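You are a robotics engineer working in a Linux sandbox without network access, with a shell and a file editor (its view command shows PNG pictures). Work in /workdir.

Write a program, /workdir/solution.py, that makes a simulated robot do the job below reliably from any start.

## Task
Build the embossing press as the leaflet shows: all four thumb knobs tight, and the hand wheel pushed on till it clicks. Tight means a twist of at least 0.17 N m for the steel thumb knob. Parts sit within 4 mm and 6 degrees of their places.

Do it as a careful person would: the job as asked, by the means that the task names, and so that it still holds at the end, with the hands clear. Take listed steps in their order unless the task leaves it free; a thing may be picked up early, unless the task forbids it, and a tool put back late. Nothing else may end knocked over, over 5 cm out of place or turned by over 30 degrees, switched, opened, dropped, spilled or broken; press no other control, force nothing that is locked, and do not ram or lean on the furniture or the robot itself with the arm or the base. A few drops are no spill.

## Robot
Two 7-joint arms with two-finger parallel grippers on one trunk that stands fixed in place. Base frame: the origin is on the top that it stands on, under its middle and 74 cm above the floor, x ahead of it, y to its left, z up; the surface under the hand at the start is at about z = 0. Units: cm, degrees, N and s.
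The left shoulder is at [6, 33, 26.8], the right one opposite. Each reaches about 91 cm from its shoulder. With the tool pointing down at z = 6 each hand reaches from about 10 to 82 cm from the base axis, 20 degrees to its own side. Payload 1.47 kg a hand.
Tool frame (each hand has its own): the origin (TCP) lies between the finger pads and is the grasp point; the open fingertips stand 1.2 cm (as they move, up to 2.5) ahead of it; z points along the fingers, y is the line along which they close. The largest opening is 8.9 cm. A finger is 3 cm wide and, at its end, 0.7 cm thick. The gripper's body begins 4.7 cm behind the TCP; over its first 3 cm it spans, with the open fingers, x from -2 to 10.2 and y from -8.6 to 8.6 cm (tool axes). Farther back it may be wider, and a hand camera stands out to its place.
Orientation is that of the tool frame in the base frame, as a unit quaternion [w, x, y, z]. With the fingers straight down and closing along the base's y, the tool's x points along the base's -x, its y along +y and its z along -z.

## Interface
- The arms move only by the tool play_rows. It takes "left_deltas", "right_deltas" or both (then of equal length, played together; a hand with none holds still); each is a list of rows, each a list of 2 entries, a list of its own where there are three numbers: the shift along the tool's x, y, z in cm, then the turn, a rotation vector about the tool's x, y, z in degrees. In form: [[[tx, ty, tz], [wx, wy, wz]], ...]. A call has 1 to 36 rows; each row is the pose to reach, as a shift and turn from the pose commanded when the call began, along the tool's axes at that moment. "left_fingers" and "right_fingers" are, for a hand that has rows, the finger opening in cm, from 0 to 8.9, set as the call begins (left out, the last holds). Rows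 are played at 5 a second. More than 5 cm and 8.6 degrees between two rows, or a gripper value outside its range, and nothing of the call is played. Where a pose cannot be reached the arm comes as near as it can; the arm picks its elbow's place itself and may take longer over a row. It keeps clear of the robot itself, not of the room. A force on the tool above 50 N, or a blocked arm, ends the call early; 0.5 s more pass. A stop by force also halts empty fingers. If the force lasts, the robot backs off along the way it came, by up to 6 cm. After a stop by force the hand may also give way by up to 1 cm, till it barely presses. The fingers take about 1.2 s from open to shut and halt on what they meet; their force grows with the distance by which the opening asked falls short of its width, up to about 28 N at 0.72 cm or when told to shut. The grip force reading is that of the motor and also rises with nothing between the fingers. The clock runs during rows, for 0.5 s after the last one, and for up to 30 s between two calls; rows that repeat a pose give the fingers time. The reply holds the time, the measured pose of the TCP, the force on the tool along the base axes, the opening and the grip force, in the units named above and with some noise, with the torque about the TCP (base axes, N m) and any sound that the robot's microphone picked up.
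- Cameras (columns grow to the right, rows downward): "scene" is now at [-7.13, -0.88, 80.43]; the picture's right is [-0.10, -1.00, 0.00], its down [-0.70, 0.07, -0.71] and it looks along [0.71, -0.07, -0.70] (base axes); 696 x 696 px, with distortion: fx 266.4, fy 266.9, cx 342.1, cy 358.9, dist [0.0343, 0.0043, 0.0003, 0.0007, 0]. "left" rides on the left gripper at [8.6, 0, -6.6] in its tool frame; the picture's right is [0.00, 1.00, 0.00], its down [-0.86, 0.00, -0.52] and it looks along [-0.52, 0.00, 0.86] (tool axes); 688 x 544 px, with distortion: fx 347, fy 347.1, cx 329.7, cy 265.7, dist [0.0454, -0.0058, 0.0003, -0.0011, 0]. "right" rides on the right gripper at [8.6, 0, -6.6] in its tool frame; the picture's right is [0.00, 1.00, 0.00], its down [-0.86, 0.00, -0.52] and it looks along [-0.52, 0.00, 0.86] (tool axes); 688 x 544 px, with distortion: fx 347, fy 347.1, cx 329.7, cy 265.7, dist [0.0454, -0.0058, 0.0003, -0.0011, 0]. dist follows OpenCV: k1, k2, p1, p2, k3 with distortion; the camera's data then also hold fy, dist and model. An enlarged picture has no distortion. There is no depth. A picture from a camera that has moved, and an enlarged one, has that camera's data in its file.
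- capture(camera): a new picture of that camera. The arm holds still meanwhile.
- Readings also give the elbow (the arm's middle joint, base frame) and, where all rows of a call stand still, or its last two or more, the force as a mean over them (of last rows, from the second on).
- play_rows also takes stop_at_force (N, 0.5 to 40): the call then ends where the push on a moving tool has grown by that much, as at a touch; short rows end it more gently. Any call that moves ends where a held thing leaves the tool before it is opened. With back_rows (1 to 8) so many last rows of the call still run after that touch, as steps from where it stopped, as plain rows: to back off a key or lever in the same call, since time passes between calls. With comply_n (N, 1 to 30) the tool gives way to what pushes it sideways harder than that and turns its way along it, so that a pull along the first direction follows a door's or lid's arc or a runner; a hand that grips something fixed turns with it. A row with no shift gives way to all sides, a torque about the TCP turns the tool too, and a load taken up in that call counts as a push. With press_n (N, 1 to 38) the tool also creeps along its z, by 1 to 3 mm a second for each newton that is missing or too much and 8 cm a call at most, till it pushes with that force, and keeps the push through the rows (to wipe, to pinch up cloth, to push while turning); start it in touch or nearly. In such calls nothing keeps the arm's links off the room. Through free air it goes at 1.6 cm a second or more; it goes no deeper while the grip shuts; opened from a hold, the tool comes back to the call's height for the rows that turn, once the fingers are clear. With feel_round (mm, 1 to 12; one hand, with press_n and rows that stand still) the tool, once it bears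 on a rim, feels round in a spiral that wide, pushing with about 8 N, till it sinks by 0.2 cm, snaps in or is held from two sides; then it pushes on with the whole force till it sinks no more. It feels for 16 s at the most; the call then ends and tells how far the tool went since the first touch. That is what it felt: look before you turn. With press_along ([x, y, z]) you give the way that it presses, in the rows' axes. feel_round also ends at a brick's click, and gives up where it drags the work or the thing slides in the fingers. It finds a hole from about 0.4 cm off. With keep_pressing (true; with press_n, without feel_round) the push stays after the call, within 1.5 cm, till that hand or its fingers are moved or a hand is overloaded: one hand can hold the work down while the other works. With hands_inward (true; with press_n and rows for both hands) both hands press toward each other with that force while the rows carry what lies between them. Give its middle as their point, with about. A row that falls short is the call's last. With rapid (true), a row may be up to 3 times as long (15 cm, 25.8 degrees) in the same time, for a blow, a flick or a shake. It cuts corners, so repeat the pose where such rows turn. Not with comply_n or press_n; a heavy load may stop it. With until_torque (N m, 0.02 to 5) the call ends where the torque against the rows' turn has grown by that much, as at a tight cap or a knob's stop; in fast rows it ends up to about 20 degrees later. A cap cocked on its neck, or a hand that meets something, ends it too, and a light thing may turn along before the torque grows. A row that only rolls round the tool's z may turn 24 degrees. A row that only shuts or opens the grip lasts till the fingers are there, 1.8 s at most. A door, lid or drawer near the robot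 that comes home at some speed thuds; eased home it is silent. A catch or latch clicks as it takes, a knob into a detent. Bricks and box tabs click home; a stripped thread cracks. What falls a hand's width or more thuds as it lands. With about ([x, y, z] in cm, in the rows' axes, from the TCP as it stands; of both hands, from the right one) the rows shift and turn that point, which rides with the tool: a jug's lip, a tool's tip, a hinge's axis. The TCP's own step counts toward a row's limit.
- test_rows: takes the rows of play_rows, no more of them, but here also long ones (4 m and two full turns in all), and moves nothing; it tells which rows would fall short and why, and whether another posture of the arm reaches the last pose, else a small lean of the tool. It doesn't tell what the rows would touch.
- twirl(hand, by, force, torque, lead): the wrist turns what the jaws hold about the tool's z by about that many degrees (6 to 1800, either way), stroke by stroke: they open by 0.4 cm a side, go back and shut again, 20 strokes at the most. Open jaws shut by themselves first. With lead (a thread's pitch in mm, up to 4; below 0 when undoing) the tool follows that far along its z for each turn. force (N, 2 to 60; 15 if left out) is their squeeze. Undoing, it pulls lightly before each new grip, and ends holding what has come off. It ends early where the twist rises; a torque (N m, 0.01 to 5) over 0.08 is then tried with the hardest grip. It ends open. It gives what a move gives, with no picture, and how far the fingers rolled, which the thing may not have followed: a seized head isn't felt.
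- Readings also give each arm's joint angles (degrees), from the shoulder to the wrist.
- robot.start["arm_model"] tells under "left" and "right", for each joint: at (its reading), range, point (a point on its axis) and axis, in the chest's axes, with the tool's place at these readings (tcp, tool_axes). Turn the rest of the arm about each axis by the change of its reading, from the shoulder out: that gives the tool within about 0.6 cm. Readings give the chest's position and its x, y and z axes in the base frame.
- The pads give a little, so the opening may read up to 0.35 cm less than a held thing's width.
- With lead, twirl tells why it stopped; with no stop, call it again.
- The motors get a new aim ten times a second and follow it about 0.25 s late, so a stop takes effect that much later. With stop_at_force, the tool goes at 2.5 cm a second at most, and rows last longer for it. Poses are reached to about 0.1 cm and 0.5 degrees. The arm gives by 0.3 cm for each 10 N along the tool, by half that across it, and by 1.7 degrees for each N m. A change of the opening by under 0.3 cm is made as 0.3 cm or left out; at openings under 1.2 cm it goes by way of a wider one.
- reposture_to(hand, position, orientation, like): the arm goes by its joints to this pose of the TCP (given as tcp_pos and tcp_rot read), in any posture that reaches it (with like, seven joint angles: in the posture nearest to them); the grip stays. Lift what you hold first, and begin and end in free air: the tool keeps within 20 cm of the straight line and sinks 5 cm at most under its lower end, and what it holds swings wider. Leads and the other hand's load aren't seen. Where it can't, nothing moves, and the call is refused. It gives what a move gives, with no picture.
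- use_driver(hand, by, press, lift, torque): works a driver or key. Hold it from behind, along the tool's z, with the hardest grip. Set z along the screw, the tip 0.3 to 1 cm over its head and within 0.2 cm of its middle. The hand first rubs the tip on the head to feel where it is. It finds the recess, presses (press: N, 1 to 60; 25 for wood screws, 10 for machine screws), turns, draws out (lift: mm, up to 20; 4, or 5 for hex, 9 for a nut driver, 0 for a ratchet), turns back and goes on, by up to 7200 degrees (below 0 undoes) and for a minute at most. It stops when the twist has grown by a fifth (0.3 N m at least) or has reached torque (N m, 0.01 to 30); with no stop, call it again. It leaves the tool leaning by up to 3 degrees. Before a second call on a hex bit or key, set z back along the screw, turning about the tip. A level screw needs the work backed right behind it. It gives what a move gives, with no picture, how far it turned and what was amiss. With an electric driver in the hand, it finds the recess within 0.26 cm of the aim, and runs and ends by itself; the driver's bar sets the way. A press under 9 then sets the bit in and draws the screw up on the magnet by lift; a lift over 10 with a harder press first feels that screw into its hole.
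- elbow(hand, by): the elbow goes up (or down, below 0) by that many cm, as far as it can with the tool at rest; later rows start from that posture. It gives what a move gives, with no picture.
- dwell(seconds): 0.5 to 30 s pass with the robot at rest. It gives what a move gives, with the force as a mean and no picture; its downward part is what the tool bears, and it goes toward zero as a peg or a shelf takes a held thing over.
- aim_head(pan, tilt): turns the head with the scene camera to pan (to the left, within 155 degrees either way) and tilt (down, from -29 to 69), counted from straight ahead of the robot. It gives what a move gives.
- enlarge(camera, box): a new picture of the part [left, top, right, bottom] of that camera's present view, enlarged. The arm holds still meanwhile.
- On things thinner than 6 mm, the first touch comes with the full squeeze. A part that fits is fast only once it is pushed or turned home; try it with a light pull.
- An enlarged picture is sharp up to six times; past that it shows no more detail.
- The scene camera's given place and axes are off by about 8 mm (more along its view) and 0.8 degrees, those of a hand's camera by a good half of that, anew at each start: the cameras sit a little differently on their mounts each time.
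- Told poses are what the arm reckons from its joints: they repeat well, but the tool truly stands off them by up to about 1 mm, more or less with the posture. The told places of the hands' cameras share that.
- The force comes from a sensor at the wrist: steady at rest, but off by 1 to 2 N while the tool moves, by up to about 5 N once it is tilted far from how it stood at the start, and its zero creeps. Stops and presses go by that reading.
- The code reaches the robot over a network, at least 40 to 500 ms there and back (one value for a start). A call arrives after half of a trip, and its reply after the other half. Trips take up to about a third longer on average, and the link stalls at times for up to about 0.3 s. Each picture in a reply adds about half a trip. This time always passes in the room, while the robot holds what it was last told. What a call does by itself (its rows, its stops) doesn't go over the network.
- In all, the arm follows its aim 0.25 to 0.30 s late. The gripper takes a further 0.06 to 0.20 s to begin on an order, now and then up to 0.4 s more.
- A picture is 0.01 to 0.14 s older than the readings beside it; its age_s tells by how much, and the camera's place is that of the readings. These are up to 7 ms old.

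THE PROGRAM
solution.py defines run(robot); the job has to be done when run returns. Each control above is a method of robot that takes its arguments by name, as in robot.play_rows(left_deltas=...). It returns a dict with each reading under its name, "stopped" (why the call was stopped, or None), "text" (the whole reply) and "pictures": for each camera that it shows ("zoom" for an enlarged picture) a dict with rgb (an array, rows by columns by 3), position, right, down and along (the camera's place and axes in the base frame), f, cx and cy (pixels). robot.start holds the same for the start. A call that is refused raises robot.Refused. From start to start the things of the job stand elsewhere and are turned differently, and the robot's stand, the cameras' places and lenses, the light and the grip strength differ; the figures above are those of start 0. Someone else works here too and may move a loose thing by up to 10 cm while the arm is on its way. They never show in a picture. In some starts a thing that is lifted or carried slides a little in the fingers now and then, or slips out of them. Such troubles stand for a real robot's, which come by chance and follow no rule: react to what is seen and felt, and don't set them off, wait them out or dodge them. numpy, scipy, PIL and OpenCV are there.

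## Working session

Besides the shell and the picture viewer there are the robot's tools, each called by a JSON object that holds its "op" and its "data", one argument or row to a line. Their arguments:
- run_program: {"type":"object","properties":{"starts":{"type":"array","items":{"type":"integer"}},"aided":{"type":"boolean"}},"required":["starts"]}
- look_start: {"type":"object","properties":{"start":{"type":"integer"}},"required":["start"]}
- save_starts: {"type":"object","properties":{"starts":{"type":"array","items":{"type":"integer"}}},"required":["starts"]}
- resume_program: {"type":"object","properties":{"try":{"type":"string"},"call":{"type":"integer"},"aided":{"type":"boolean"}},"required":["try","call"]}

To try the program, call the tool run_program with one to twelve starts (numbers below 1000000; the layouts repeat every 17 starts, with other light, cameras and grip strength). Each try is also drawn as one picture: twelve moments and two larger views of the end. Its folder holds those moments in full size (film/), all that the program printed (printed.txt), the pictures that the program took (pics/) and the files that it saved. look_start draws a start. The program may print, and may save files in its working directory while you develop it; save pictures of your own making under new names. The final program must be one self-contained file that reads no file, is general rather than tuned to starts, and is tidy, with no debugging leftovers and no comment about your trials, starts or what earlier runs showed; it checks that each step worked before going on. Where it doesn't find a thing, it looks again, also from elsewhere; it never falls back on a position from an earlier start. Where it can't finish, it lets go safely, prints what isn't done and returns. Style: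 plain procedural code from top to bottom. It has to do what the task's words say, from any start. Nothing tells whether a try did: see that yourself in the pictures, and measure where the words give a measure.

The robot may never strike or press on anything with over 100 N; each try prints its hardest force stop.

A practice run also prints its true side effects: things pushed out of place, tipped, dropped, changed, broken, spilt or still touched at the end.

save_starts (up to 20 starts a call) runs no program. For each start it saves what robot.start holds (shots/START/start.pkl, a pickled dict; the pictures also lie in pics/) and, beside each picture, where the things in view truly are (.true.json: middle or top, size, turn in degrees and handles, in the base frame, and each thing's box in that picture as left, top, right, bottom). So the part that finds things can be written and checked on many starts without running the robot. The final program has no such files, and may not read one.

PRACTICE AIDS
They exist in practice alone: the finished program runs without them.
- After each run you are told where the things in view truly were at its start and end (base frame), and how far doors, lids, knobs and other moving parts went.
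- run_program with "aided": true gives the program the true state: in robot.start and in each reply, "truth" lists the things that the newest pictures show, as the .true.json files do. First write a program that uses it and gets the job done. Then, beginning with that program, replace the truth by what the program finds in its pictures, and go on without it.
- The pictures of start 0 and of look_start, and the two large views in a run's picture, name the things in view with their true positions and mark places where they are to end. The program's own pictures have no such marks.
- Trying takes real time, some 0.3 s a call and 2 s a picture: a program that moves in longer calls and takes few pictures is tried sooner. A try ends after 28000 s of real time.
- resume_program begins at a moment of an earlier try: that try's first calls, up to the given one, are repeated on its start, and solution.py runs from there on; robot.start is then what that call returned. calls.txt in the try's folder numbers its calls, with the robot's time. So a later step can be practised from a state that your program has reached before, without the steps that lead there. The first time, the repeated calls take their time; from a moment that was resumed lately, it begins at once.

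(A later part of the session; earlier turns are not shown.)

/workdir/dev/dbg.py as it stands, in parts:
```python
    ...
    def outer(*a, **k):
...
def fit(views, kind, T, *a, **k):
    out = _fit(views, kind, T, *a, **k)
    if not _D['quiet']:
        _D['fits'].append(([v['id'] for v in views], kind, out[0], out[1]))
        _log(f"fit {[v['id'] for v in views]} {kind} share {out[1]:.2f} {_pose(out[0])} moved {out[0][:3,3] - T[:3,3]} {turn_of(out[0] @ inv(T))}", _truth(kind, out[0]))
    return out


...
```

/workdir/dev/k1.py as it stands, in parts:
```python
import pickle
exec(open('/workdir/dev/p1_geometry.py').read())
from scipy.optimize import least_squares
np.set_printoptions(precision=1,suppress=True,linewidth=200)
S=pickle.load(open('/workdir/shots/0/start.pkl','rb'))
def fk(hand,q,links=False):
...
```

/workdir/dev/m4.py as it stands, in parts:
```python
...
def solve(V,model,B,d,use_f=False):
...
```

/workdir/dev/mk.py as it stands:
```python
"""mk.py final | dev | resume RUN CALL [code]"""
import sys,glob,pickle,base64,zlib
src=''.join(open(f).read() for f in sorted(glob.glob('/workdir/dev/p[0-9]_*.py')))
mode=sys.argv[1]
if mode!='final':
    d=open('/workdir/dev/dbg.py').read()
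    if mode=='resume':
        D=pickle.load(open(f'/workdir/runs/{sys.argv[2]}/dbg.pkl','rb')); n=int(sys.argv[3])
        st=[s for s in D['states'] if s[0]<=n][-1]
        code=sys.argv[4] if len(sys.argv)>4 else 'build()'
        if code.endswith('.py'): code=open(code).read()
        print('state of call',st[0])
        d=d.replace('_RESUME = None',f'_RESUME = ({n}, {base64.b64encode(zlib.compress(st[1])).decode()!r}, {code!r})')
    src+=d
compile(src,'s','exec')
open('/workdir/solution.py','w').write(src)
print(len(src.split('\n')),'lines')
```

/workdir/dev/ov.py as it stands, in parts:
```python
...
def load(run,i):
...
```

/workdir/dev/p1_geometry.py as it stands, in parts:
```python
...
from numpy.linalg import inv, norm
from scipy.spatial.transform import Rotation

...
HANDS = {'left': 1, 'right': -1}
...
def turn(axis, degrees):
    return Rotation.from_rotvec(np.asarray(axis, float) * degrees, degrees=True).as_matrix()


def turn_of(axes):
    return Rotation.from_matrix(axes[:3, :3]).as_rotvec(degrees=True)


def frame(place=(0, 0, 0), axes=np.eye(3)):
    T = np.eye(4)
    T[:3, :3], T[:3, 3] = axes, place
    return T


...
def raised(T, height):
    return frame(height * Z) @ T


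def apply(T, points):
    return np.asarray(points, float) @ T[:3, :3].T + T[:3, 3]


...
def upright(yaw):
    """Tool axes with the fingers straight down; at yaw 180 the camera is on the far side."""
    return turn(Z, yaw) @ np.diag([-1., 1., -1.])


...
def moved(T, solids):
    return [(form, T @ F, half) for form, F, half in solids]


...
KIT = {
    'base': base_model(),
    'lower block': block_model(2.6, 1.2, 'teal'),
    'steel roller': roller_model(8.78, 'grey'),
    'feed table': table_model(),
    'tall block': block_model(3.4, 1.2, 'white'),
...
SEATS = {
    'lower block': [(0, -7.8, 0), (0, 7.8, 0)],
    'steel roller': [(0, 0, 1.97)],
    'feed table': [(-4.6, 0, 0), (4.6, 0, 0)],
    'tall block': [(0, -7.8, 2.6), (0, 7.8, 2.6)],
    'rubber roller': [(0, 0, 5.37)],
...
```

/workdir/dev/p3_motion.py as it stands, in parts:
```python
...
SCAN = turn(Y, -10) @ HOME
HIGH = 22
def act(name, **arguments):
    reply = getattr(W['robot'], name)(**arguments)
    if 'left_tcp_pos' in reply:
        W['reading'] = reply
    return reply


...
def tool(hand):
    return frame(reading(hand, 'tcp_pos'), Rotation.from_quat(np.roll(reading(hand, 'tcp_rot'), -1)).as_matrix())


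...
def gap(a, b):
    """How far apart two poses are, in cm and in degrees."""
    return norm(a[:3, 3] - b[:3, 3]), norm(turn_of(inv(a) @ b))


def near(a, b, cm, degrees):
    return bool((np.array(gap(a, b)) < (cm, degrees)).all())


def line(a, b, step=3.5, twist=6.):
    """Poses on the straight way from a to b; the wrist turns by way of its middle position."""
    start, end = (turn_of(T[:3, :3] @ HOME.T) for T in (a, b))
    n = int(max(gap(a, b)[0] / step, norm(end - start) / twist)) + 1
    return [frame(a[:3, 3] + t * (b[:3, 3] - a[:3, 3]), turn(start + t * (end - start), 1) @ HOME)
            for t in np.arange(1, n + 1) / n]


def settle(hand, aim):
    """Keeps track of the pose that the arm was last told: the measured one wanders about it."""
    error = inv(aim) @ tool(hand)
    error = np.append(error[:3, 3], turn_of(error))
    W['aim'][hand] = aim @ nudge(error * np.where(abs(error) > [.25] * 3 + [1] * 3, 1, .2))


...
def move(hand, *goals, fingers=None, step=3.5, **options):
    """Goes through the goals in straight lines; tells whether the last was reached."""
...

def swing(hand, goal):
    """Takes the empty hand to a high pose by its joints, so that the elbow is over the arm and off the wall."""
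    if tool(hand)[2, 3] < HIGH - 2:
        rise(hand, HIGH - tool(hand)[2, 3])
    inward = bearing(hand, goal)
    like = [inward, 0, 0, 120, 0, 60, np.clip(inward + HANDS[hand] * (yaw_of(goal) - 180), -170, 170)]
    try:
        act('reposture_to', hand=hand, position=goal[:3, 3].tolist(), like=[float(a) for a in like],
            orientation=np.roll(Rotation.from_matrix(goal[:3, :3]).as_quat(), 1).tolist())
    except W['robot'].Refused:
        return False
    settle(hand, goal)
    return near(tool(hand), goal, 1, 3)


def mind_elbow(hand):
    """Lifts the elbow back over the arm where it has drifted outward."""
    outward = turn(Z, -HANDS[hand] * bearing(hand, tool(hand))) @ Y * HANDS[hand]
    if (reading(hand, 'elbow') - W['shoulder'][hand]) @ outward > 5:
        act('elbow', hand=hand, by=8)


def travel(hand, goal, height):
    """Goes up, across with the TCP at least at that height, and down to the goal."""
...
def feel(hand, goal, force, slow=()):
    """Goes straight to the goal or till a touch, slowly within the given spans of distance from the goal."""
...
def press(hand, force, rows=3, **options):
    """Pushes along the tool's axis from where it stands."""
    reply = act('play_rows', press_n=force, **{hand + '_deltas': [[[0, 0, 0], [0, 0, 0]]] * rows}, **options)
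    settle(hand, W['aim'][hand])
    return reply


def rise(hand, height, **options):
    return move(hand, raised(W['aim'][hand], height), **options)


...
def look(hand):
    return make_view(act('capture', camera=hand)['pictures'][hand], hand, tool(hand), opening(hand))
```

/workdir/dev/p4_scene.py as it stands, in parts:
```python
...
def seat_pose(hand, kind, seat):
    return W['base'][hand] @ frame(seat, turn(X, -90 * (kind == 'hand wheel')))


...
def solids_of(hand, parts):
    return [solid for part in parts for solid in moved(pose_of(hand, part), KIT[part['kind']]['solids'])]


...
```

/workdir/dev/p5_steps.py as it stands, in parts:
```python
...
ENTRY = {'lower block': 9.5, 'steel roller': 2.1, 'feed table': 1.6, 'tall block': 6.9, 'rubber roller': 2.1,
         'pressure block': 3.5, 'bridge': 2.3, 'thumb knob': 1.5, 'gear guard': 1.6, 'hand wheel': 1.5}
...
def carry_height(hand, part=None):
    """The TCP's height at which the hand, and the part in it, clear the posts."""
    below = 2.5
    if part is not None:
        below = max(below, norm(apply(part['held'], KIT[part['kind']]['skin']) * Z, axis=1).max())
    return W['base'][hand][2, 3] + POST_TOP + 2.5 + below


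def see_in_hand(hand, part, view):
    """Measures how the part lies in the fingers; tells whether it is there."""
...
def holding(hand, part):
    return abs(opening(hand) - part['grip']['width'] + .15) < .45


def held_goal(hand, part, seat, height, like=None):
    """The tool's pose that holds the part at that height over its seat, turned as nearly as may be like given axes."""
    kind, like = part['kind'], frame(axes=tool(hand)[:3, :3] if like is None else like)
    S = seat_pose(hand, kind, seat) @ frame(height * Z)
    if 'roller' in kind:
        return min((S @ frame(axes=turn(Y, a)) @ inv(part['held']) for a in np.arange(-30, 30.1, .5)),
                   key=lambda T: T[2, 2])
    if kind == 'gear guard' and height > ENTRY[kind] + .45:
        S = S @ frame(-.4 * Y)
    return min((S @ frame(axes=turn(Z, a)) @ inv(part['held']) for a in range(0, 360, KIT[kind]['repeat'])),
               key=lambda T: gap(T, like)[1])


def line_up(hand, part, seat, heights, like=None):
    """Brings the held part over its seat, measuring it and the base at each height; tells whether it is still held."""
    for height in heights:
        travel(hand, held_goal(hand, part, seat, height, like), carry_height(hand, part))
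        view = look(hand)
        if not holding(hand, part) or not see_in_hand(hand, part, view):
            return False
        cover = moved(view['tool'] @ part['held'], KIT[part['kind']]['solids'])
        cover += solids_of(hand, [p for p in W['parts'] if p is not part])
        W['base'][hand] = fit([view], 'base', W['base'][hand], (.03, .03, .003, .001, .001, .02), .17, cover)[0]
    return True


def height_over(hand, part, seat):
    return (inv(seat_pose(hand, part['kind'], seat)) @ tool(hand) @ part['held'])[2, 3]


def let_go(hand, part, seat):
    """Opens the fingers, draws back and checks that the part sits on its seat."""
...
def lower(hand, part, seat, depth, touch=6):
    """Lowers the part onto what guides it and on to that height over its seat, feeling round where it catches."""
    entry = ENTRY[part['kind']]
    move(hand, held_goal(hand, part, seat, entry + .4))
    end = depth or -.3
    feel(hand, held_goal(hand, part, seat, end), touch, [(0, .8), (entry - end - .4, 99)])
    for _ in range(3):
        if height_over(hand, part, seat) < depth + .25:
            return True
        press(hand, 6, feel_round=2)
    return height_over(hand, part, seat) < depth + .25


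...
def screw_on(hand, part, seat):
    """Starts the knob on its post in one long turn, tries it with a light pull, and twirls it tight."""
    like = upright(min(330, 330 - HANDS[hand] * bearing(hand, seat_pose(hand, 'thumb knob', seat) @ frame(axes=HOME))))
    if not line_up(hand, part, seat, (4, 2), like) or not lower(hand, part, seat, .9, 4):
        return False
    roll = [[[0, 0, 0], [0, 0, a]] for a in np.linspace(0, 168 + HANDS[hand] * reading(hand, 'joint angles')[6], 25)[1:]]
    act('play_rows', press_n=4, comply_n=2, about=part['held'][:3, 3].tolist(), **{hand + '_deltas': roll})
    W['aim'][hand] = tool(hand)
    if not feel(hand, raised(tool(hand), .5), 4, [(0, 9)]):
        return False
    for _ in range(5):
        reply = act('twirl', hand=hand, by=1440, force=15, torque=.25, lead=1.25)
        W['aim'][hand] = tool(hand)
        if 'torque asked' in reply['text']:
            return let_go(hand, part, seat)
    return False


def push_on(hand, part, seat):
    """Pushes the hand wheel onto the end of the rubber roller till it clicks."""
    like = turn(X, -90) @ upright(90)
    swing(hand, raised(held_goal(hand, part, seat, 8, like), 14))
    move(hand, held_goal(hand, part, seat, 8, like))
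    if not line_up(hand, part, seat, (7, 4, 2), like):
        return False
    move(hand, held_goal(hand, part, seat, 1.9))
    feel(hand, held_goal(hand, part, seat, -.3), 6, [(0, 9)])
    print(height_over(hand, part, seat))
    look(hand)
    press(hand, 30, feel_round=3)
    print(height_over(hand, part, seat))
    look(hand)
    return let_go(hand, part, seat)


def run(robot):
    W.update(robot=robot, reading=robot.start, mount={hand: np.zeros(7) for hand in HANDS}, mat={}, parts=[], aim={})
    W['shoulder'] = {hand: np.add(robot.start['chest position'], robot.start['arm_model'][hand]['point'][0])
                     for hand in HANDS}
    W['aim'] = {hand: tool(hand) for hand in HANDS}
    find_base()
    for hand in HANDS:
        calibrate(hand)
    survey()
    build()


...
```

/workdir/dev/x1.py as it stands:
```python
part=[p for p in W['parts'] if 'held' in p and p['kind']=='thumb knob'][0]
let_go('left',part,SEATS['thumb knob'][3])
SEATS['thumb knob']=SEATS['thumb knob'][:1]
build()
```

```bash
cd /workdir; grep -E "#3(3[1-9]|4[0-9]|5[0-9]) t" runs/013_start0/log.txt | sed -E 's/^ *(#[0-9]+).*(j\[[^]]*\] el\[[^]]*\])(.*)/\1 \2 \3/' | cut -c1-260; cat runs/013_start0/calls.txt | tail -5
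```

```text
#331 j[ -5   4  -1 113   0  62 -20] el[13. 34. 56.]  e[-0.02 -0.    0.01] | hardest press of base, trunk or arm so far: 253 N | stops so far: 12
#332 j[ 50 -39 -69 135  29  61 -87] el[-1. 49. 51.]  the left forearm leant on something, up to 92 N | hardest press of base, trunk or arm so far: 253 N | stops so far: 13 | stopped (left hand): the arm was blocked (forearm on something outside); the commanded
#333 j[ 53 -37 -75 138  33  61 -94] el[ 0. 49. 51.]  e[ 3.99  9.47 18.01] | the left forearm leant on something, up to 52 N | hardest press of base, trunk or arm so far: 253 N | stops so far: 14 | stopped in row 3 (left hand): the arm was blocked (forearm on s
#334 j[  57  -35  -79  140   37   62 -100] el[ 2. 49. 51.]  e[3.21 8.85 6.85] | the left forearm leant on something, up to 43 N | hardest press of base, trunk or arm so far: 253 N | stops so far: 15 | stopped in row 4 (left hand): the arm was blocked; the comm
#335 j[  42  -12  -69  137   54   78 -114] el[ 6. 40. 56.]  hardest press of base, trunk or arm so far: 253 N | stops so far: 15
#337 j[  45   10  -72  141   74   99 -148] el[14. 32. 55.]  e[-0.03 -0.03 -0.06] | hardest press of base, trunk or arm so far: 253 N | stops so far: 15
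#338 j[  23   22  -42  139   80  109 -175] el[21. 31. 52.]  e[ 0.08 -0.05  0.07] | hardest press of base, trunk or arm so far: 253 N | stops so far: 15
#339 j[ -58   44   40  136   58   70 -175] el[21. 51. 45.]  e[ 0.06 -0.03  0.07] | the left upper arm leant on something, up to 15 N | hardest press of base, trunk or arm so far: 253 N | stops so far: 15
#341 j[ -64   24   50  142   68   79 -168] el[16. 45. 52.]  e[-0.04  0.01  0.02] | hardest press of base, trunk or arm so far: 253 N | stops so far: 15
#342 j[ -54   21   40  142   70   83 -170] el[17. 42. 53.]  hardest press of base, trunk or arm so far: 253 N | stops so far: 15
#343 j[ -58   46   43  137   59   66 -175] el[21. 51. 44.]  e[ 0.03 -0.02  0.  ] | hardest press of base, trunk or arm so far: 253 N | stops so far: 15
#345 j[ -58   46   43  137   59   66 -175] el[21. 51. 44.]  e[0.05 0.06 0.01] | hardest press of base, trunk or arm so far: 253 N | stops so far: 15
#346 j[ -58   46   44  137   60   65 -175] el[22. 51. 44.]  e[ 0.07  1.8  -0.08] | hardest press of base, trunk or arm so far: 253 N | stops so far: 15 | stopped in row 7 (left hand): FORCE
#348 j[ -61   50   47  137   57   61 -175] el[22. 53. 43.]  e[ 0.08 -1.   -0.27] | the left tool went since the first touch: [-0.05, -0.06, -0.13] | hardest press of base, trunk or arm so far: 253 N | stops so far: 15
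#350 j[ -62   51   48  137   56   61 -174] el[21. 53. 42.]  e[0.04 0.02 0.04] | hardest press of base, trunk or arm so far: 253 N | stops so far: 15
#351 j[ -64   51   48  137   53   62 -173] el[20. 54. 43.]  e[-0.59 -5.97  0.08] | the left forearm leant on something, up to 55 N | hardest press of base, trunk or arm so far: 253 N | stops so far: 16 | stopped in row 3 (left hand): the arm was blocked (upper
348 900.4 s play_rows
349 900.5 s capture
350 902.8 s play_rows
351 904.7 s play_rows
352 904.8 s capture
```

View /workdir/runs/013_start0/film/11_906s.png

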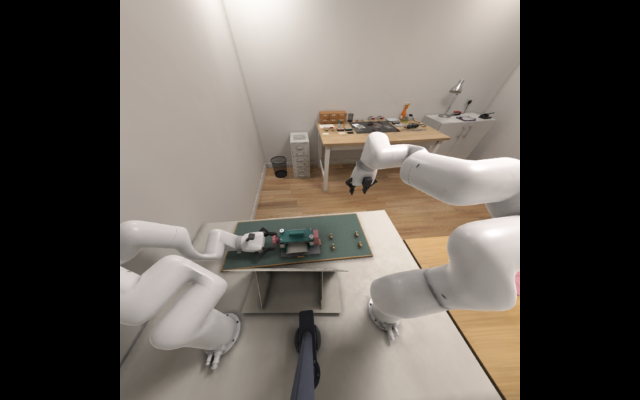

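```bash
cd /workdir; python3 - <<'E'
from PIL import Image
W=Image.new('RGB',(696*3,696))
for i,s in enumerate((9,0,1)): W.paste(Image.open(f'shots/{s}/pics/000_scene.png').convert('RGB'),(696*i,0))
W.save('v/b.png')
E
grep -h "side effects" -r runs/*/*.txt | head; grep -h "leant" runs/0{08,09,10,11,12}*/log.txt | sed -E 's/^ *(#[0-9]+).*(j\[[^]]*\] el\[[^]]*\])(.*)/\1 \2 \3/' | cut -c1-200
```

```text
#73 j[ 61 -53 -45 136 -44  72  33] el[-1. 53. 48.]  e[-0.5  -1.61 -1.18] | the left forearm leant on something, up to 94 N | hardest press of base, trunk or arm so far: 93 N | stops so far: 1 | stoppe
#107 j[ 78 -53 -47 137 -43  74  17] el[ 5. 54. 48.]  e[ -2.74 -11.73  -3.3 ] | the left forearm leant on something, up to 54 N | hardest press of base, trunk or arm so far: 93 N | stops so far: 2 | st
#124 j[ 69 -52 -44 137 -42  72  20] el[ 2. 54. 48.]  e[-1.69 -7.87 -1.86] | the left forearm leant on something, up to 116 N | hardest press of base, trunk or arm so far: 116 N | stops so far: 3 | sto
#158 j[ 65 -51 -46 135 -44  73  37] el[ 1. 53. 48.]  e[-0.36 -4.01 -1.32] | the left forearm leant on something, up to 154 N | hardest press of base, trunk or arm so far: 153 N | stops so far: 4 | sto
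#175 j[ 59 -53 -44 135 -45  72  31] el[-2. 53. 47.]  e[-0.16 -0.24 -0.16] | the left forearm leant on something, up to 69 N | hardest press of base, trunk or arm so far: 153 N | stops so far: 5 | stop
#194 j[ 68 -51 -54 132 -46  71  13] el[ 2. 54. 48.]  e[-8.15  2.82 18.56] | the left forearm leant on something, up to 14 N | hardest press of base, trunk or arm so far: 153 N | stops so far: 6 | stop
#196 j[ 66 -48 -54 133 -43  69  10] el[ 2. 53. 49.]  e[-8.21  3.04 20.18] | the left forearm leant on something, up to 60 N | hardest press of base, trunk or arm so far: 153 N | stops so far: 7 | stop
#212 j[ 90 -54 -61 144 -48  75 -32] el[10. 55. 46.]  e[ 1.89 -2.94  6.15] | the left forearm leant on something, up to 253 N | hardest press of base, trunk or arm so far: 253 N | stops so far: 8 | sto
#214 j[ 88 -52 -60 145 -46  73 -33] el[10. 55. 47.]  e[ 1.81 -2.87  8.11] | the left forearm leant on something, up to 54 N | hardest press of base, trunk or arm so far: 253 N | stops so far: 9 | stop
#215 j[ 85 -48 -65 150 -50  64 -34] el[ 9. 54. 48.]  e[ 1.48 -1.68  8.04] | the left forearm leant on something, up to 91 N | hardest press of base, trunk or arm so far: 253 N | stops so far: 10 | sto
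#223 j[ 60 -52 -47 142 -38  70  -3] el[-1. 53. 48.]  e[ 5.22  6.39 13.84] | the left forearm leant on something, up to 89 N | hardest press of base, trunk or arm so far: 253 N | stops so far: 11 | sto
#225 j[ 64 -50 -49 146 -38  70 -23] el[ 1. 53. 48.]  e[ 2.8   3.82 11.66] | the left forearm leant on something, up to 67 N | hardest press of base, trunk or arm so far: 253 N | stops so far: 12 | sto
```

View /workdir/v/b.png

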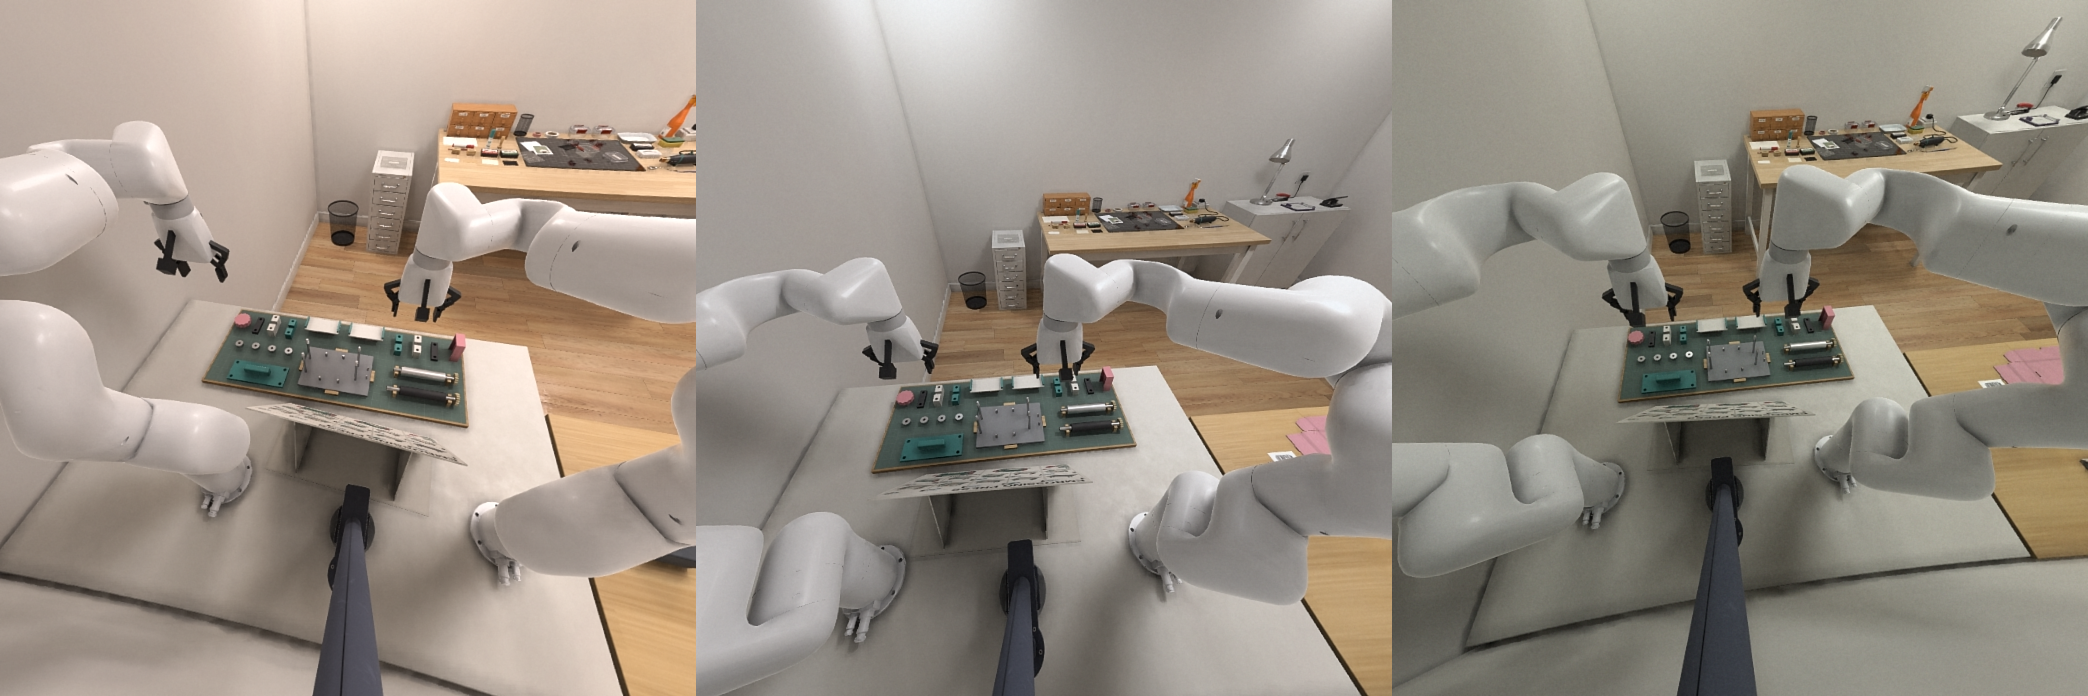

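```bash
cd /workdir/dev; python3 - <<'E'
s=open('p1_geometry.py').read()
s=s.replace("from scipy.spatial.transform import Rotation","from scipy.optimize import least_squares\nfrom scipy.spatial.transform import Rotation")
open('p1_geometry.py','w').write(s)

s=open('p3_motion.py').read()
a=s.index("def swing("); b=s.index("def mind_elbow")
s=s[:a]+'''def arm_pose(hand, joints):
    """The tool's pose at these joint angles."""
    model, T = W['arms'][hand], W['chest']
    for point, axis, change in zip(np.array(model['point']), np.array(model['axis']), joints - model['at']):
        T = T @ frame(point, turn(axis / norm(axis), change)) @ frame(-point)
    return T @ frame(model['tcp'], np.transpose(model['tool_axes']))


def posture(hand, goal):
    """The joint angles that reach the goal with the elbow over the arm."""
    def miss(joints, T):
        error = inv(T) @ arm_pose(hand, joints)
        return np.r_[error[:3, 3], turn_of(error) / 2, joints[2]]

    joints = np.array([0, 0, 0, 120, 0, 60, 0.])
    for T in line(arm_pose(hand, joints), goal, 25, 35):
        joints = least_squares(miss, joints, args=(T,), method='lm', max_nfev=40).x
    return joints


def swing(hand, goal):
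    """Takes the hand to a high pose by its joints, so that the elbow is over the arm and off the wall."""
    if tool(hand)[2, 3] < HIGH - 2:
        rise(hand, HIGH - tool(hand)[2, 3])
    try:
        act('reposture_to', hand=hand, position=goal[:3, 3].tolist(), like=posture(hand, goal).clip(-174, 174).tolist(),
            orientation=np.roll(Rotation.from_matrix(goal[:3, :3]).as_quat(), 1).tolist())
    except W['robot'].Refused:
        return False
    settle(hand, goal)
    return near(tool(hand), goal, 1, 3)


'''+s[b:]
open('p3_motion.py','w').write(s)

s=open('p5_steps.py').read()
a=s.index("def held_goal"); b=s.index("def height_over")
s=s[:a]+'''def held_goal(hand, part, seat, height, like=None):
    """The tool's pose that holds the part at that height over its seat, turned as nearly as may be like given axes."""
    kind, like = part['kind'], frame(axes=W['aim'][hand][:3, :3] if like is None else like)
    S = seat_pose(hand, kind, seat) @ frame(height * Z)
    if kind == 'gear guard' and height > ENTRY[kind] + .45:
        S = S @ frame(-.4 * Y)
    spin = Y if 'roller' in kind else Z
    for repeat in (1,) if 'roller' in kind or KIT[kind]['repeat'] == 30 else (KIT[kind]['repeat'],):
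        return min((S @ frame(axes=turn(spin, a)) @ inv(part['held']) for a in range(0, 360, repeat)),
                   key=lambda T: -np.trace(T[:3, :3].T @ like[:3, :3]))


def line_up(hand, part, seat, heights):
    """Brings the held part nearer to its seat, measuring it and the base at each height; tells whether it is held."""
    for height in heights:
        move(hand, held_goal(hand, part, seat, height))
        view = look(hand)
        if not holding(hand, part) or not see_in_hand(hand, part, view):
            return False
        cover = moved(view['tool'] @ part['held'], KIT[part['kind']]['solids'])
        cover += solids_of(hand, [p for p in W['parts'] if p is not part])
        W['base'][hand] = fit([view], 'base', W['base'][hand], (.03, .03, .003, .001, .001, .02), .17, cover)[0]
    return True


'''+s[b:]
s=s.replace("""    entry = ENTRY[part['kind']]
    for heights in (""","""    entry = ENTRY[part['kind']]
    travel(hand, held_goal(hand, part, seat, entry + 2.5), carry_height(hand, part))
    for heights in (""")
s=s.replace("""    if not line_up(hand, part, seat, (4, 2), like) or""","""    travel(hand, held_goal(hand, part, seat, 4, like), carry_height(hand, part))
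    if not line_up(hand, part, seat, (4, 2)) or""")
a=s.index("def push_on"); b=s.index("def run(")
s=s[:a]+'''def push_on(hand, part, seat):
    """Pushes the hand wheel onto the end of the rubber roller till it clicks."""
    goal = held_goal(hand, part, seat, 5, turn(X, -90) @ upright(90) @ turn(Z, -20))
    swing(hand, raised(goal, 12))
    if not line_up(hand, part, seat, (5, 2)):
        return False
    feel(hand, held_goal(hand, part, seat, -.3), 6, [(0, 9)])
    print(height_over(hand, part, seat))
    press(hand, 6)
    print(height_over(hand, part, seat))
    look(hand)
    press(hand, 20)
    print(height_over(hand, part, seat))
    look(hand)
    press(hand, 38)
    print(height_over(hand, part, seat))
    see_in_hand(hand, part, look(hand))
    print(height_over(hand, part, seat))
    return let_go(hand, part, seat)


'''+s[b:]
s=s.replace("""    W['shoulder'] = {hand: np.add(robot.start['chest position'], robot.start['arm_model'][hand]['point'][0])
                     for hand in HANDS}
""","""    W.update(arms=robot.start['arm_model'], chest=frame(robot.start['chest position'], np.transpose(robot.start['chest axes'])))
    W['shoulder'] = {hand: apply(W['chest'], W['arms'][hand]['point'][0]) for hand in HANDS}
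""")
open('p5_steps.py','w').write(s)
import pickle
S=pickle.load(open('/workdir/shots/0/start.pkl','rb'))
open('x1.py','w').write(f"W.update(arms={S['arm_model']!r}, chest=frame({S['chest position']!r}))\nSEATS['thumb knob']=SEATS['thumb knob'][:1]\nbuild()\n")
E
cat > k2.py <<'E'
import glob,pickle,time
exec(''.join(open(f).read() for f in sorted(glob.glob('/workdir/dev/p[0-9]_*.py'))))
np.set_printoptions(precision=1,suppress=True,linewidth=200)
S=pickle.load(open('/workdir/shots/0/start.pkl','rb'))
W.update(arms=S['arm_model'],chest=frame(S['chest position']))
for h,G in [('left',frame((41.5,20,20),turn(X,-90)@upright(90)@turn(Z,-20))),('right',frame((41.5,-8,22),upright(90))),('left',frame((51,36,34),SCAN)),('right',frame((41.5,8,22),upright(270))),('left',frame((41.5,-8,22),upright(300)))]:
    t=time.time(); q=posture(h,G); print(h,q,gap(arm_pose(h,q),G),time.time()-t)
E
python3 k2.py; python3 mk.py resume 013_start0 320 x1.py
```

```text
left [ -19.9   13.7    0.   139.7   72.1   98.8 -134.8] (np.float64(1.7404671430534633e-14), np.float64(5.53182181326197e-14)) 0.03670835494995117
right [ 35.1  -6.1  -0.  125.1   0.   61.  125.1] (np.float64(4.14314051144892e-14), np.float64(3.6469754173127556e-14)) 0.02659296989440918
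left [ -4.1 -13.5  -0.  115.5   0.8  68.   -4.4] (np.float64(2.929642751054232e-14), np.float64(2.527277658506308e-14)) 0.009126901626586914
right [ 49.1  14.2  -0.  100.4   0.   65.4 -40.9] (np.float64(1.7404671430534633e-14), np.float64(1.082699981200156e-14)) 0.026337385177612305
left [ 49.1  14.2  -0.  100.4   0.   65.4 169.1] (np.float64(2.0097183471152322e-14), np.float64(2.6932446233316376e-14)) 0.03480839729309082
state of call 320
1151 lines
```

{"op": "resume_program", "data": {
  "try": "013_start0",
  "call": 320,
  "aided": true
}}

```text
start 0: the program ran to its end; ended at 878 s after 26 calls; force stops 0; side effects: embosser leaflet is still touched; pressed on wallx- with the arm or base; picture: runs/014_start0/film.png
truly, at the start (base frame, cm): lower bearing block middle [55.0, -16.5, 2.8], turned 90.0 degrees; tall bearing block middle [55.0, -22.5, 3.2], turned 90.0 degrees; pressure block middle [55.0, -28.5, 2.1], turned 90.0 degrees; feed table middle [57.0, -5.5, 3.7], turned 90.0 degrees; lower bearing block middle [55.0, 20.5, 2.8], turned 90.0 degrees; tall bearing block middle [55.0, 26.5, 3.2], turned 90.0 degrees; pressure block middle [55.0, 32.5, 2.1], turned 90.0 degrees; feed table middle [57.0, 9.5, 3.7], turned 90.0 degrees; steel roller middle [44.1, -25.2, 3.9], turned 180.0 degrees; rubber roller middle [37.1, -24.4, 3.9], turned 180.0 degrees; press bridge middle [36.0, 25.5, 3.2], turned 90.0 degrees; gear guard middle [55.0, -34.5, 5.5], turned 90.0 degrees; steel thumb knob middle [45.5, 18.5, 2.4], turned 90.0 degrees; steel thumb knob middle [45.5, 24.1, 2.4], turned 90.0 degrees; steel thumb knob middle [45.5, 29.7, 2.4], turned 90.0 degrees; steel thumb knob middle [45.5, 35.3, 2.4], turned 90.0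 degrees
truly, at the end (base frame, cm): lower bearing block middle [41.6, -4.6, 4.0], turned 90.0 degrees; tall bearing block middle [41.5, -4.6, 7.0], turned 90.0 degrees; pressure block middle [41.5, -4.7, 9.3], turned 89.0 degrees; feed table middle [46.1, 3.1, 4.9], turned 90.0 degrees; lower bearing block middle [41.6, 11.0, 4.0], turned 90.0 degrees; tall bearing block middle [41.6, 11.0, 7.0], turned 90.0 degrees; pressure block middle [41.5, 11.0, 9.3], turned 90.0 degrees; feed table middle [36.9, 3.2, 4.9], turned 90.0 degrees; steel roller middle [41.6, 2.6, 4.7], turned -180.0 degrees; press bridge middle [41.6, 3.1, 11.6], turned 90.0 degrees; gear guard middle [41.6, -7.2, 6.7], turned 90.0 degrees; steel thumb knob middle [44.1, 11.0, 11.5], turned 101.0 degrees; steel thumb knob middle [38.9, -4.6, 11.5], turned 163.0 degrees; hand wheel middle [41.6, 13.7, 8.1], turned 0.0 degrees; press base middle [41.5, 1.6, 6.8], turned 90.0 degrees; press parts board middle [46.5, 2.0, 2.1], turned 90.0 degrees
1.5818844714744609
1.570782246601711
0.5705113507523705
0.1810646248178034
0.4921248721336653
Traceback (most recent call last):
  File "solution.py", line 1140, in run
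    exec(_RESUME[2], globals())
    ~~~~^^^^^^^^^^^^^^^^^^^^^^^
  File "<string>", line 3, in <module>
  File "solution.py", line 1007, in build
    raise Trouble(f'the {kind} did not go on')
<run_path>.Trouble: the hand wheel did not go on

calls 346 real 56 cpu 1
```

```bash
cd /workdir; sed -i 's# el\\\[\[^\]\]\*\\\]//;# xxxx//;#' dev/lg.sh; cat dev/lg.sh; dev/lg.sh 014_start0 420 | sed -n 12,200p
```

```text
#!/bin/bash
# lg.sh RUN : the log without the routine lines
grep -vE "capture$|> see_in|> line_up|< line_up True|< see_in_hand True|search " /workdir/runs/$1/log.txt | sed -E 's/ \|? ?hardest press[^|]*\| stops so far: [0-9]+//; s/ xxxx//; s/ g[0-9.]+ / /; s/\[ +/[/g; s/ +\]/]/g; s/ +/ /g; s/ true yaw.*//' | cut -c1-${2:-330}
< pick left room 5.61 held [0. 0. 3.07] r[-178.46 23.49 0.]
> push_on hand wheel
 #331 t860 l deltas=6 -> [54.83 37.83 22.06] rel[0.1 -0. -14.7] F[0.4 0.2 -0.4] M[-0.01 0.06 -0.01] w5.49 j[-5 4 -1 113 0 63 -20] el[14. 34. 56.] e[0.03 0.05 0.06]
 #332 t864 l reposture_to position=[41.49, 20.15, 20.07] like=[-20.17, 13.49, 0.0, 139.84, 72.09, 98.78, -134.72] orientation=[0.58, 0.58, -0.4, 0.41] -> [41.46 20.18 20.09] rel[-77. -54.6 -54.1] F[0. 0.1 -0.4] M[0.02 -0.07 0.01] w5.49 j[-17 13 -3 140 72 99 -135] el[17. 37. 54.]
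 #333 t865 l deltas=5 -> [41.49 20.1 7.96] rel[-77.4 -54.8 -54.] F[0.3 0. 0.1] M[0.11 -0.07 -0.01] w5.49 j[-20 36 0 132 72 94 -149] el[26. 40. 47.] e[-0. -0.05 -0.11] | the left upper arm leant on something, up to 16 N
 fit [334] hand wheel share 0.12 [41.49 17.03 7.95] r[-82.27 -43.34 -42.53] moved [-0.02 0. -0.02] [-0. 0.01 0.] 
 fit [334] hand wheel share 0.94 [41.58 17.31 7.96] r[-82.37 -43.57 -42.25] moved [0.07 0.28 -0.] [-0.22 0.05 0.24] 
 fit [334] base share 0.56 [41.6 3.09 2.7] r[-0. -0. 0.29] moved [0.02 0. -0.] [-0. 0. -0.] 
 #335 t867 l deltas=2 -> [41.43 16.84 8.1] rel[-77.3 -54.2 -54.6] F[0.4 0.3 0.] M[0.09 -0.06 -0.04] w5.49 j[-17 35 3 134 75 91 -149] el[26. 39. 48.] e[-0.04 -0.04 0.02] | the left upper arm leant on something, up to 8 N
 fit [336] hand wheel share 0.92 [41.51 14.05 8.05] r[-82.15 -43.07 -42.9] moved [0.02 0. -0.03] [0. -0.01 0.] 
 fit [336] hand wheel share 0.93 [41.53 14.09 8.07] r[-81.91 -43.33 -42.75] moved [0.04 0.04 -0.01] [0.08 -0.11 0.33] 
 fit [336] base share 0.51 [41.58 3.1 2.7] r[-0. -0. 0.29] moved [-0.02 0.01 -0.] [-0. 0. 0.] 
 #337 t869 l force=6 deltas=16 -> [41.46 16.47 8.08] rel[-76.9 -54.2 -54.6] F[0.4 0.4 -1.1] M[0.12 -0.06 -0.03] w5.49 j[-17 34 3 135 76 90 -149] el[26. 39. 48.] e[0.01 1.88 -0.03] | stopped in row 7 (left hand): FORCE
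 #338 t870 l n=6 deltas=3 -> [41.54 16.46 8.07] rel[-77.4 -53.9 -54.6] F[-0.7 6.7 -2.] M[0.15 -0.05 -0.02] w5.49 j[-17 35 3 134 76 90 -149] el[26. 39. 48.] e[0.09 -0.01 -0.04]
 #340 t872 l n=20 deltas=3 -> [41.58 15.46 8.] rel[-77.4 -54.1 -54.6] F[-0.6 10.9 -1.9] M[0. -0.06 -0.14] w5.49 j[-16 35 4 135 77 90 -149] el[26. 38. 48.] e[0.11 -1.01 -0.1]
 #342 t873 l n=38 deltas=3 -> [41.59 15.07 7.92] rel[-77.1 -54.2 -54.3] F[-7.6 31.1 1.4] M[-0.09 -0.08 -0.24] w5.49 j[-16 35 4 135 78 89 -149] el[26. 38. 48.] e[0.1 -0.39 -0.16] | heard: snap
 fit [343] hand wheel share 0.16 [41.69 12.28 7.84] r[-81.98 -43.06 -42.58] moved [0. 0. -0.02] [-0. 0. 0.] 
 fit [343] hand wheel share 0.92 [41.66 12.59 7.92] r[-82.38 -43.19 -42.89] moved [-0.03 0.31 0.05] [-0.35 -0.22 -0.31] 
 > let_go hand wheel
 #344 t876 l deltas=4 fingers=7.06 -> [41.56 15.08 7.9] rel[-77.2 -54.2 -54.4] F[0.2 -0.1 0.2] M[0.06 -0.06 0.] w7.03 j[-16 35 5 135 78 89 -149] el[26. 38. 48.] e[0.05 0.01 -0.14]
 #345 t878 l deltas=6 -> [41.45 20.44 8.13] rel[-77.2 -54.2 -54.4] F[0.2 0. 0.3] M[0.08 -0.07 0.] w7.03 j[-20 35 1 133 71 93 -148] el[26. 40. 48.] e[-0.06 -1.63 0.04] | the left upper arm leant on something, up to 5 N
 fit [346] hand wheel share 0.91 [41.66 12.43 7.9] r[-83.24 -43.92 -42.27] moved [0.13 0.33 -0.17] [-1.25 -0.15 0.2] 
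 < let_go False
< push_on False
Traceback (most recent call last):
 File "solution.py", line 1140, in run
 exec(_RESUME[2], globals())
 ~~~~^^^^^^^^^^^^^^^^^^^^^^^
 File "<string>", line 3, in <module>
 File "solution.py", line 1007, in build
 raise Trouble(f'the {kind} did not go on')
<run_path>.Trouble: the hand wheel did not go on
```

```bash
cd /workdir; python3 - <<'E'
from PIL import Image
W=Image.new('RGB',(696*3,1240))
fs=['runs/005_start0/pics/008_left.png','runs/004_start0/pics/009_left.png','runs/003_start0/pics/008_left.png']
for i,f in enumerate(fs): W.paste(Image.open(f).convert('RGB'),(696*i,0))
import glob
W.paste(Image.open('shots/0/pics/000_scene.png').convert('RGB').crop((80,400,480,680)).resize((1000,700),3),(0,544))
W.paste(Image.open(sorted(glob.glob('runs/014_start0/film/*'))[-1]).convert('RGB').crop((120,190,400,390)).resize((980,700),3),(1000,544))
W.save('v/b.png')
E
```

```text
(no output)
```

View /workdir/v/b.png

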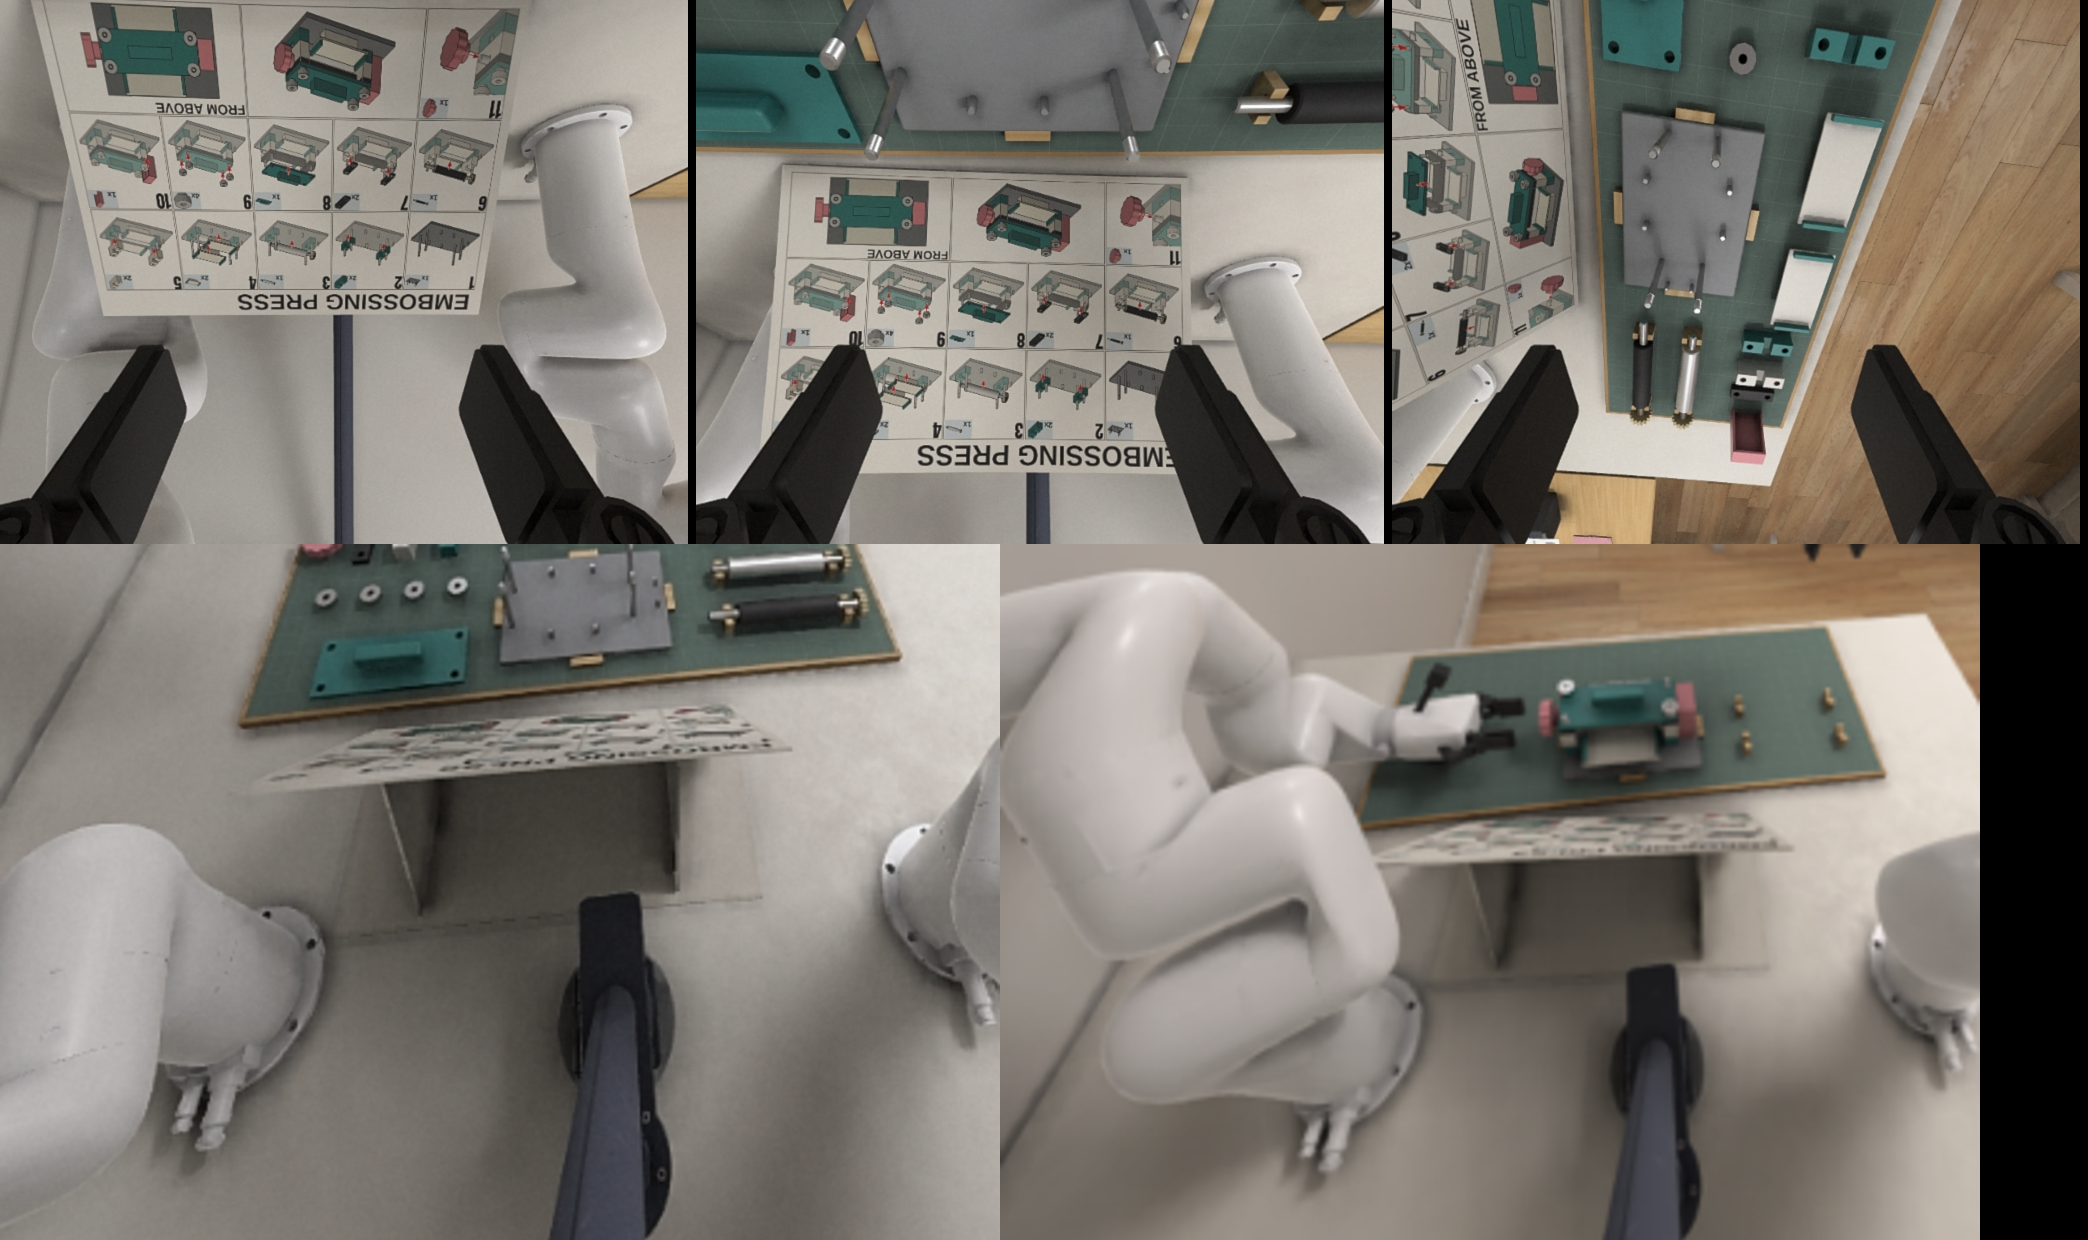

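```bash
cd /workdir; cat > dev/k3.py <<'E'
import json,numpy as np,cv2
def ray(f,uv):
    j=json.load(open(f)); K=np.array([[j['f'],0,j['cx']],[0,j.get('fy',j['f']),j['cy']],[0,0,1]])
    q=cv2.undistortPoints(np.array([[uv]],float),K,np.array(j['dist']))[0,0]
    d=np.array(j['right'])*q[0]+np.array(j['down'])*q[1]+j['along']
    return np.array(j['position']),d/np.linalg.norm(d)
def tri(rs):
    A=sum(np.eye(3)-np.outer(d,d) for o,d in rs); b=sum((np.eye(3)-np.outer(d,d))@o for o,d in rs); p=np.linalg.solve(A,b)
    return p.round(1),[round(np.linalg.norm(np.cross(p-o,d)),2) for o,d in rs]
a='runs/005_start0/pics/008_left.json'; s='shots/0/pics/000_scene.json'
print(tri([ray(a,(104,316)),ray(s,(182,500.4))]),tri([ray(a,(478,316)),ray(s,(396.8,482.4))]))
E
python3 dev/k3.py; grep -hE " l .* j\[" runs/0{08,09,10,11,12}*/log.txt | sed -E 's/^ *(#[0-9]+).*j\[([^]]*)\].*/\2/' | awk '$2>18{print $1,$2,$3}' | sort -n | uniq | tr '\n' ';'
```

```text
(array([13.3, 27. , 26.5]), [np.float64(0.14), np.float64(0.14)]) (array([ 12.5, -14.1,  26.6]), [np.float64(0.67), np.float64(0.67)])
-10 23 64;-8 23 61;52 20 -22;52 20 -23;63 33 -52;66 30 -55;67 28 -57;69 26 -59;
```

```bash
cd /workdir; cat > dev/k4.py <<'E'
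import json,numpy as np,cv2
from PIL import Image
ims=[]
for s in range(17):
    j=json.load(open(f'shots/{s}/pics/000_scene.json')); im=np.array(Image.open(f'shots/{s}/pics/000_scene.png').convert('RGB'))
    K=np.array([[j['f'],0,j['cx']],[0,j.get('fy',j['f']),j['cy']],[0,0,1]]); R=np.array([j['right'],j['down'],j['along']])
    P=np.array([[13,y,26.5] for y in (27,20,-14,-20)])
    uv=cv2.projectPoints((P-j['position'])@R.T,np.zeros(3),np.zeros(3),K,np.array(j['dist']))[0][:,0]
    for u,c in zip(uv,[(255,0,0),(0,0,255)]*2): cv2.circle(im,tuple(int(x) for x in u),3,c,-1)
    c=uv.mean(0).astype(int); im=np.pad(im,((200,200),(200,200),(0,0)))[c[1]+100:c[1]+280,c[0]+30:c[0]+370].copy()
    cv2.putText(im,str(s),(5,20),0,.7,(255,255,0),2); ims.append(im)
ims+=[0*ims[0]]*3
Image.fromarray(np.vstack([np.hstack(ims[i:i+5]) for i in range(0,20,5)])).save('v/b.png')
E
python3 dev/k4.py
```

```text
(no output)
```

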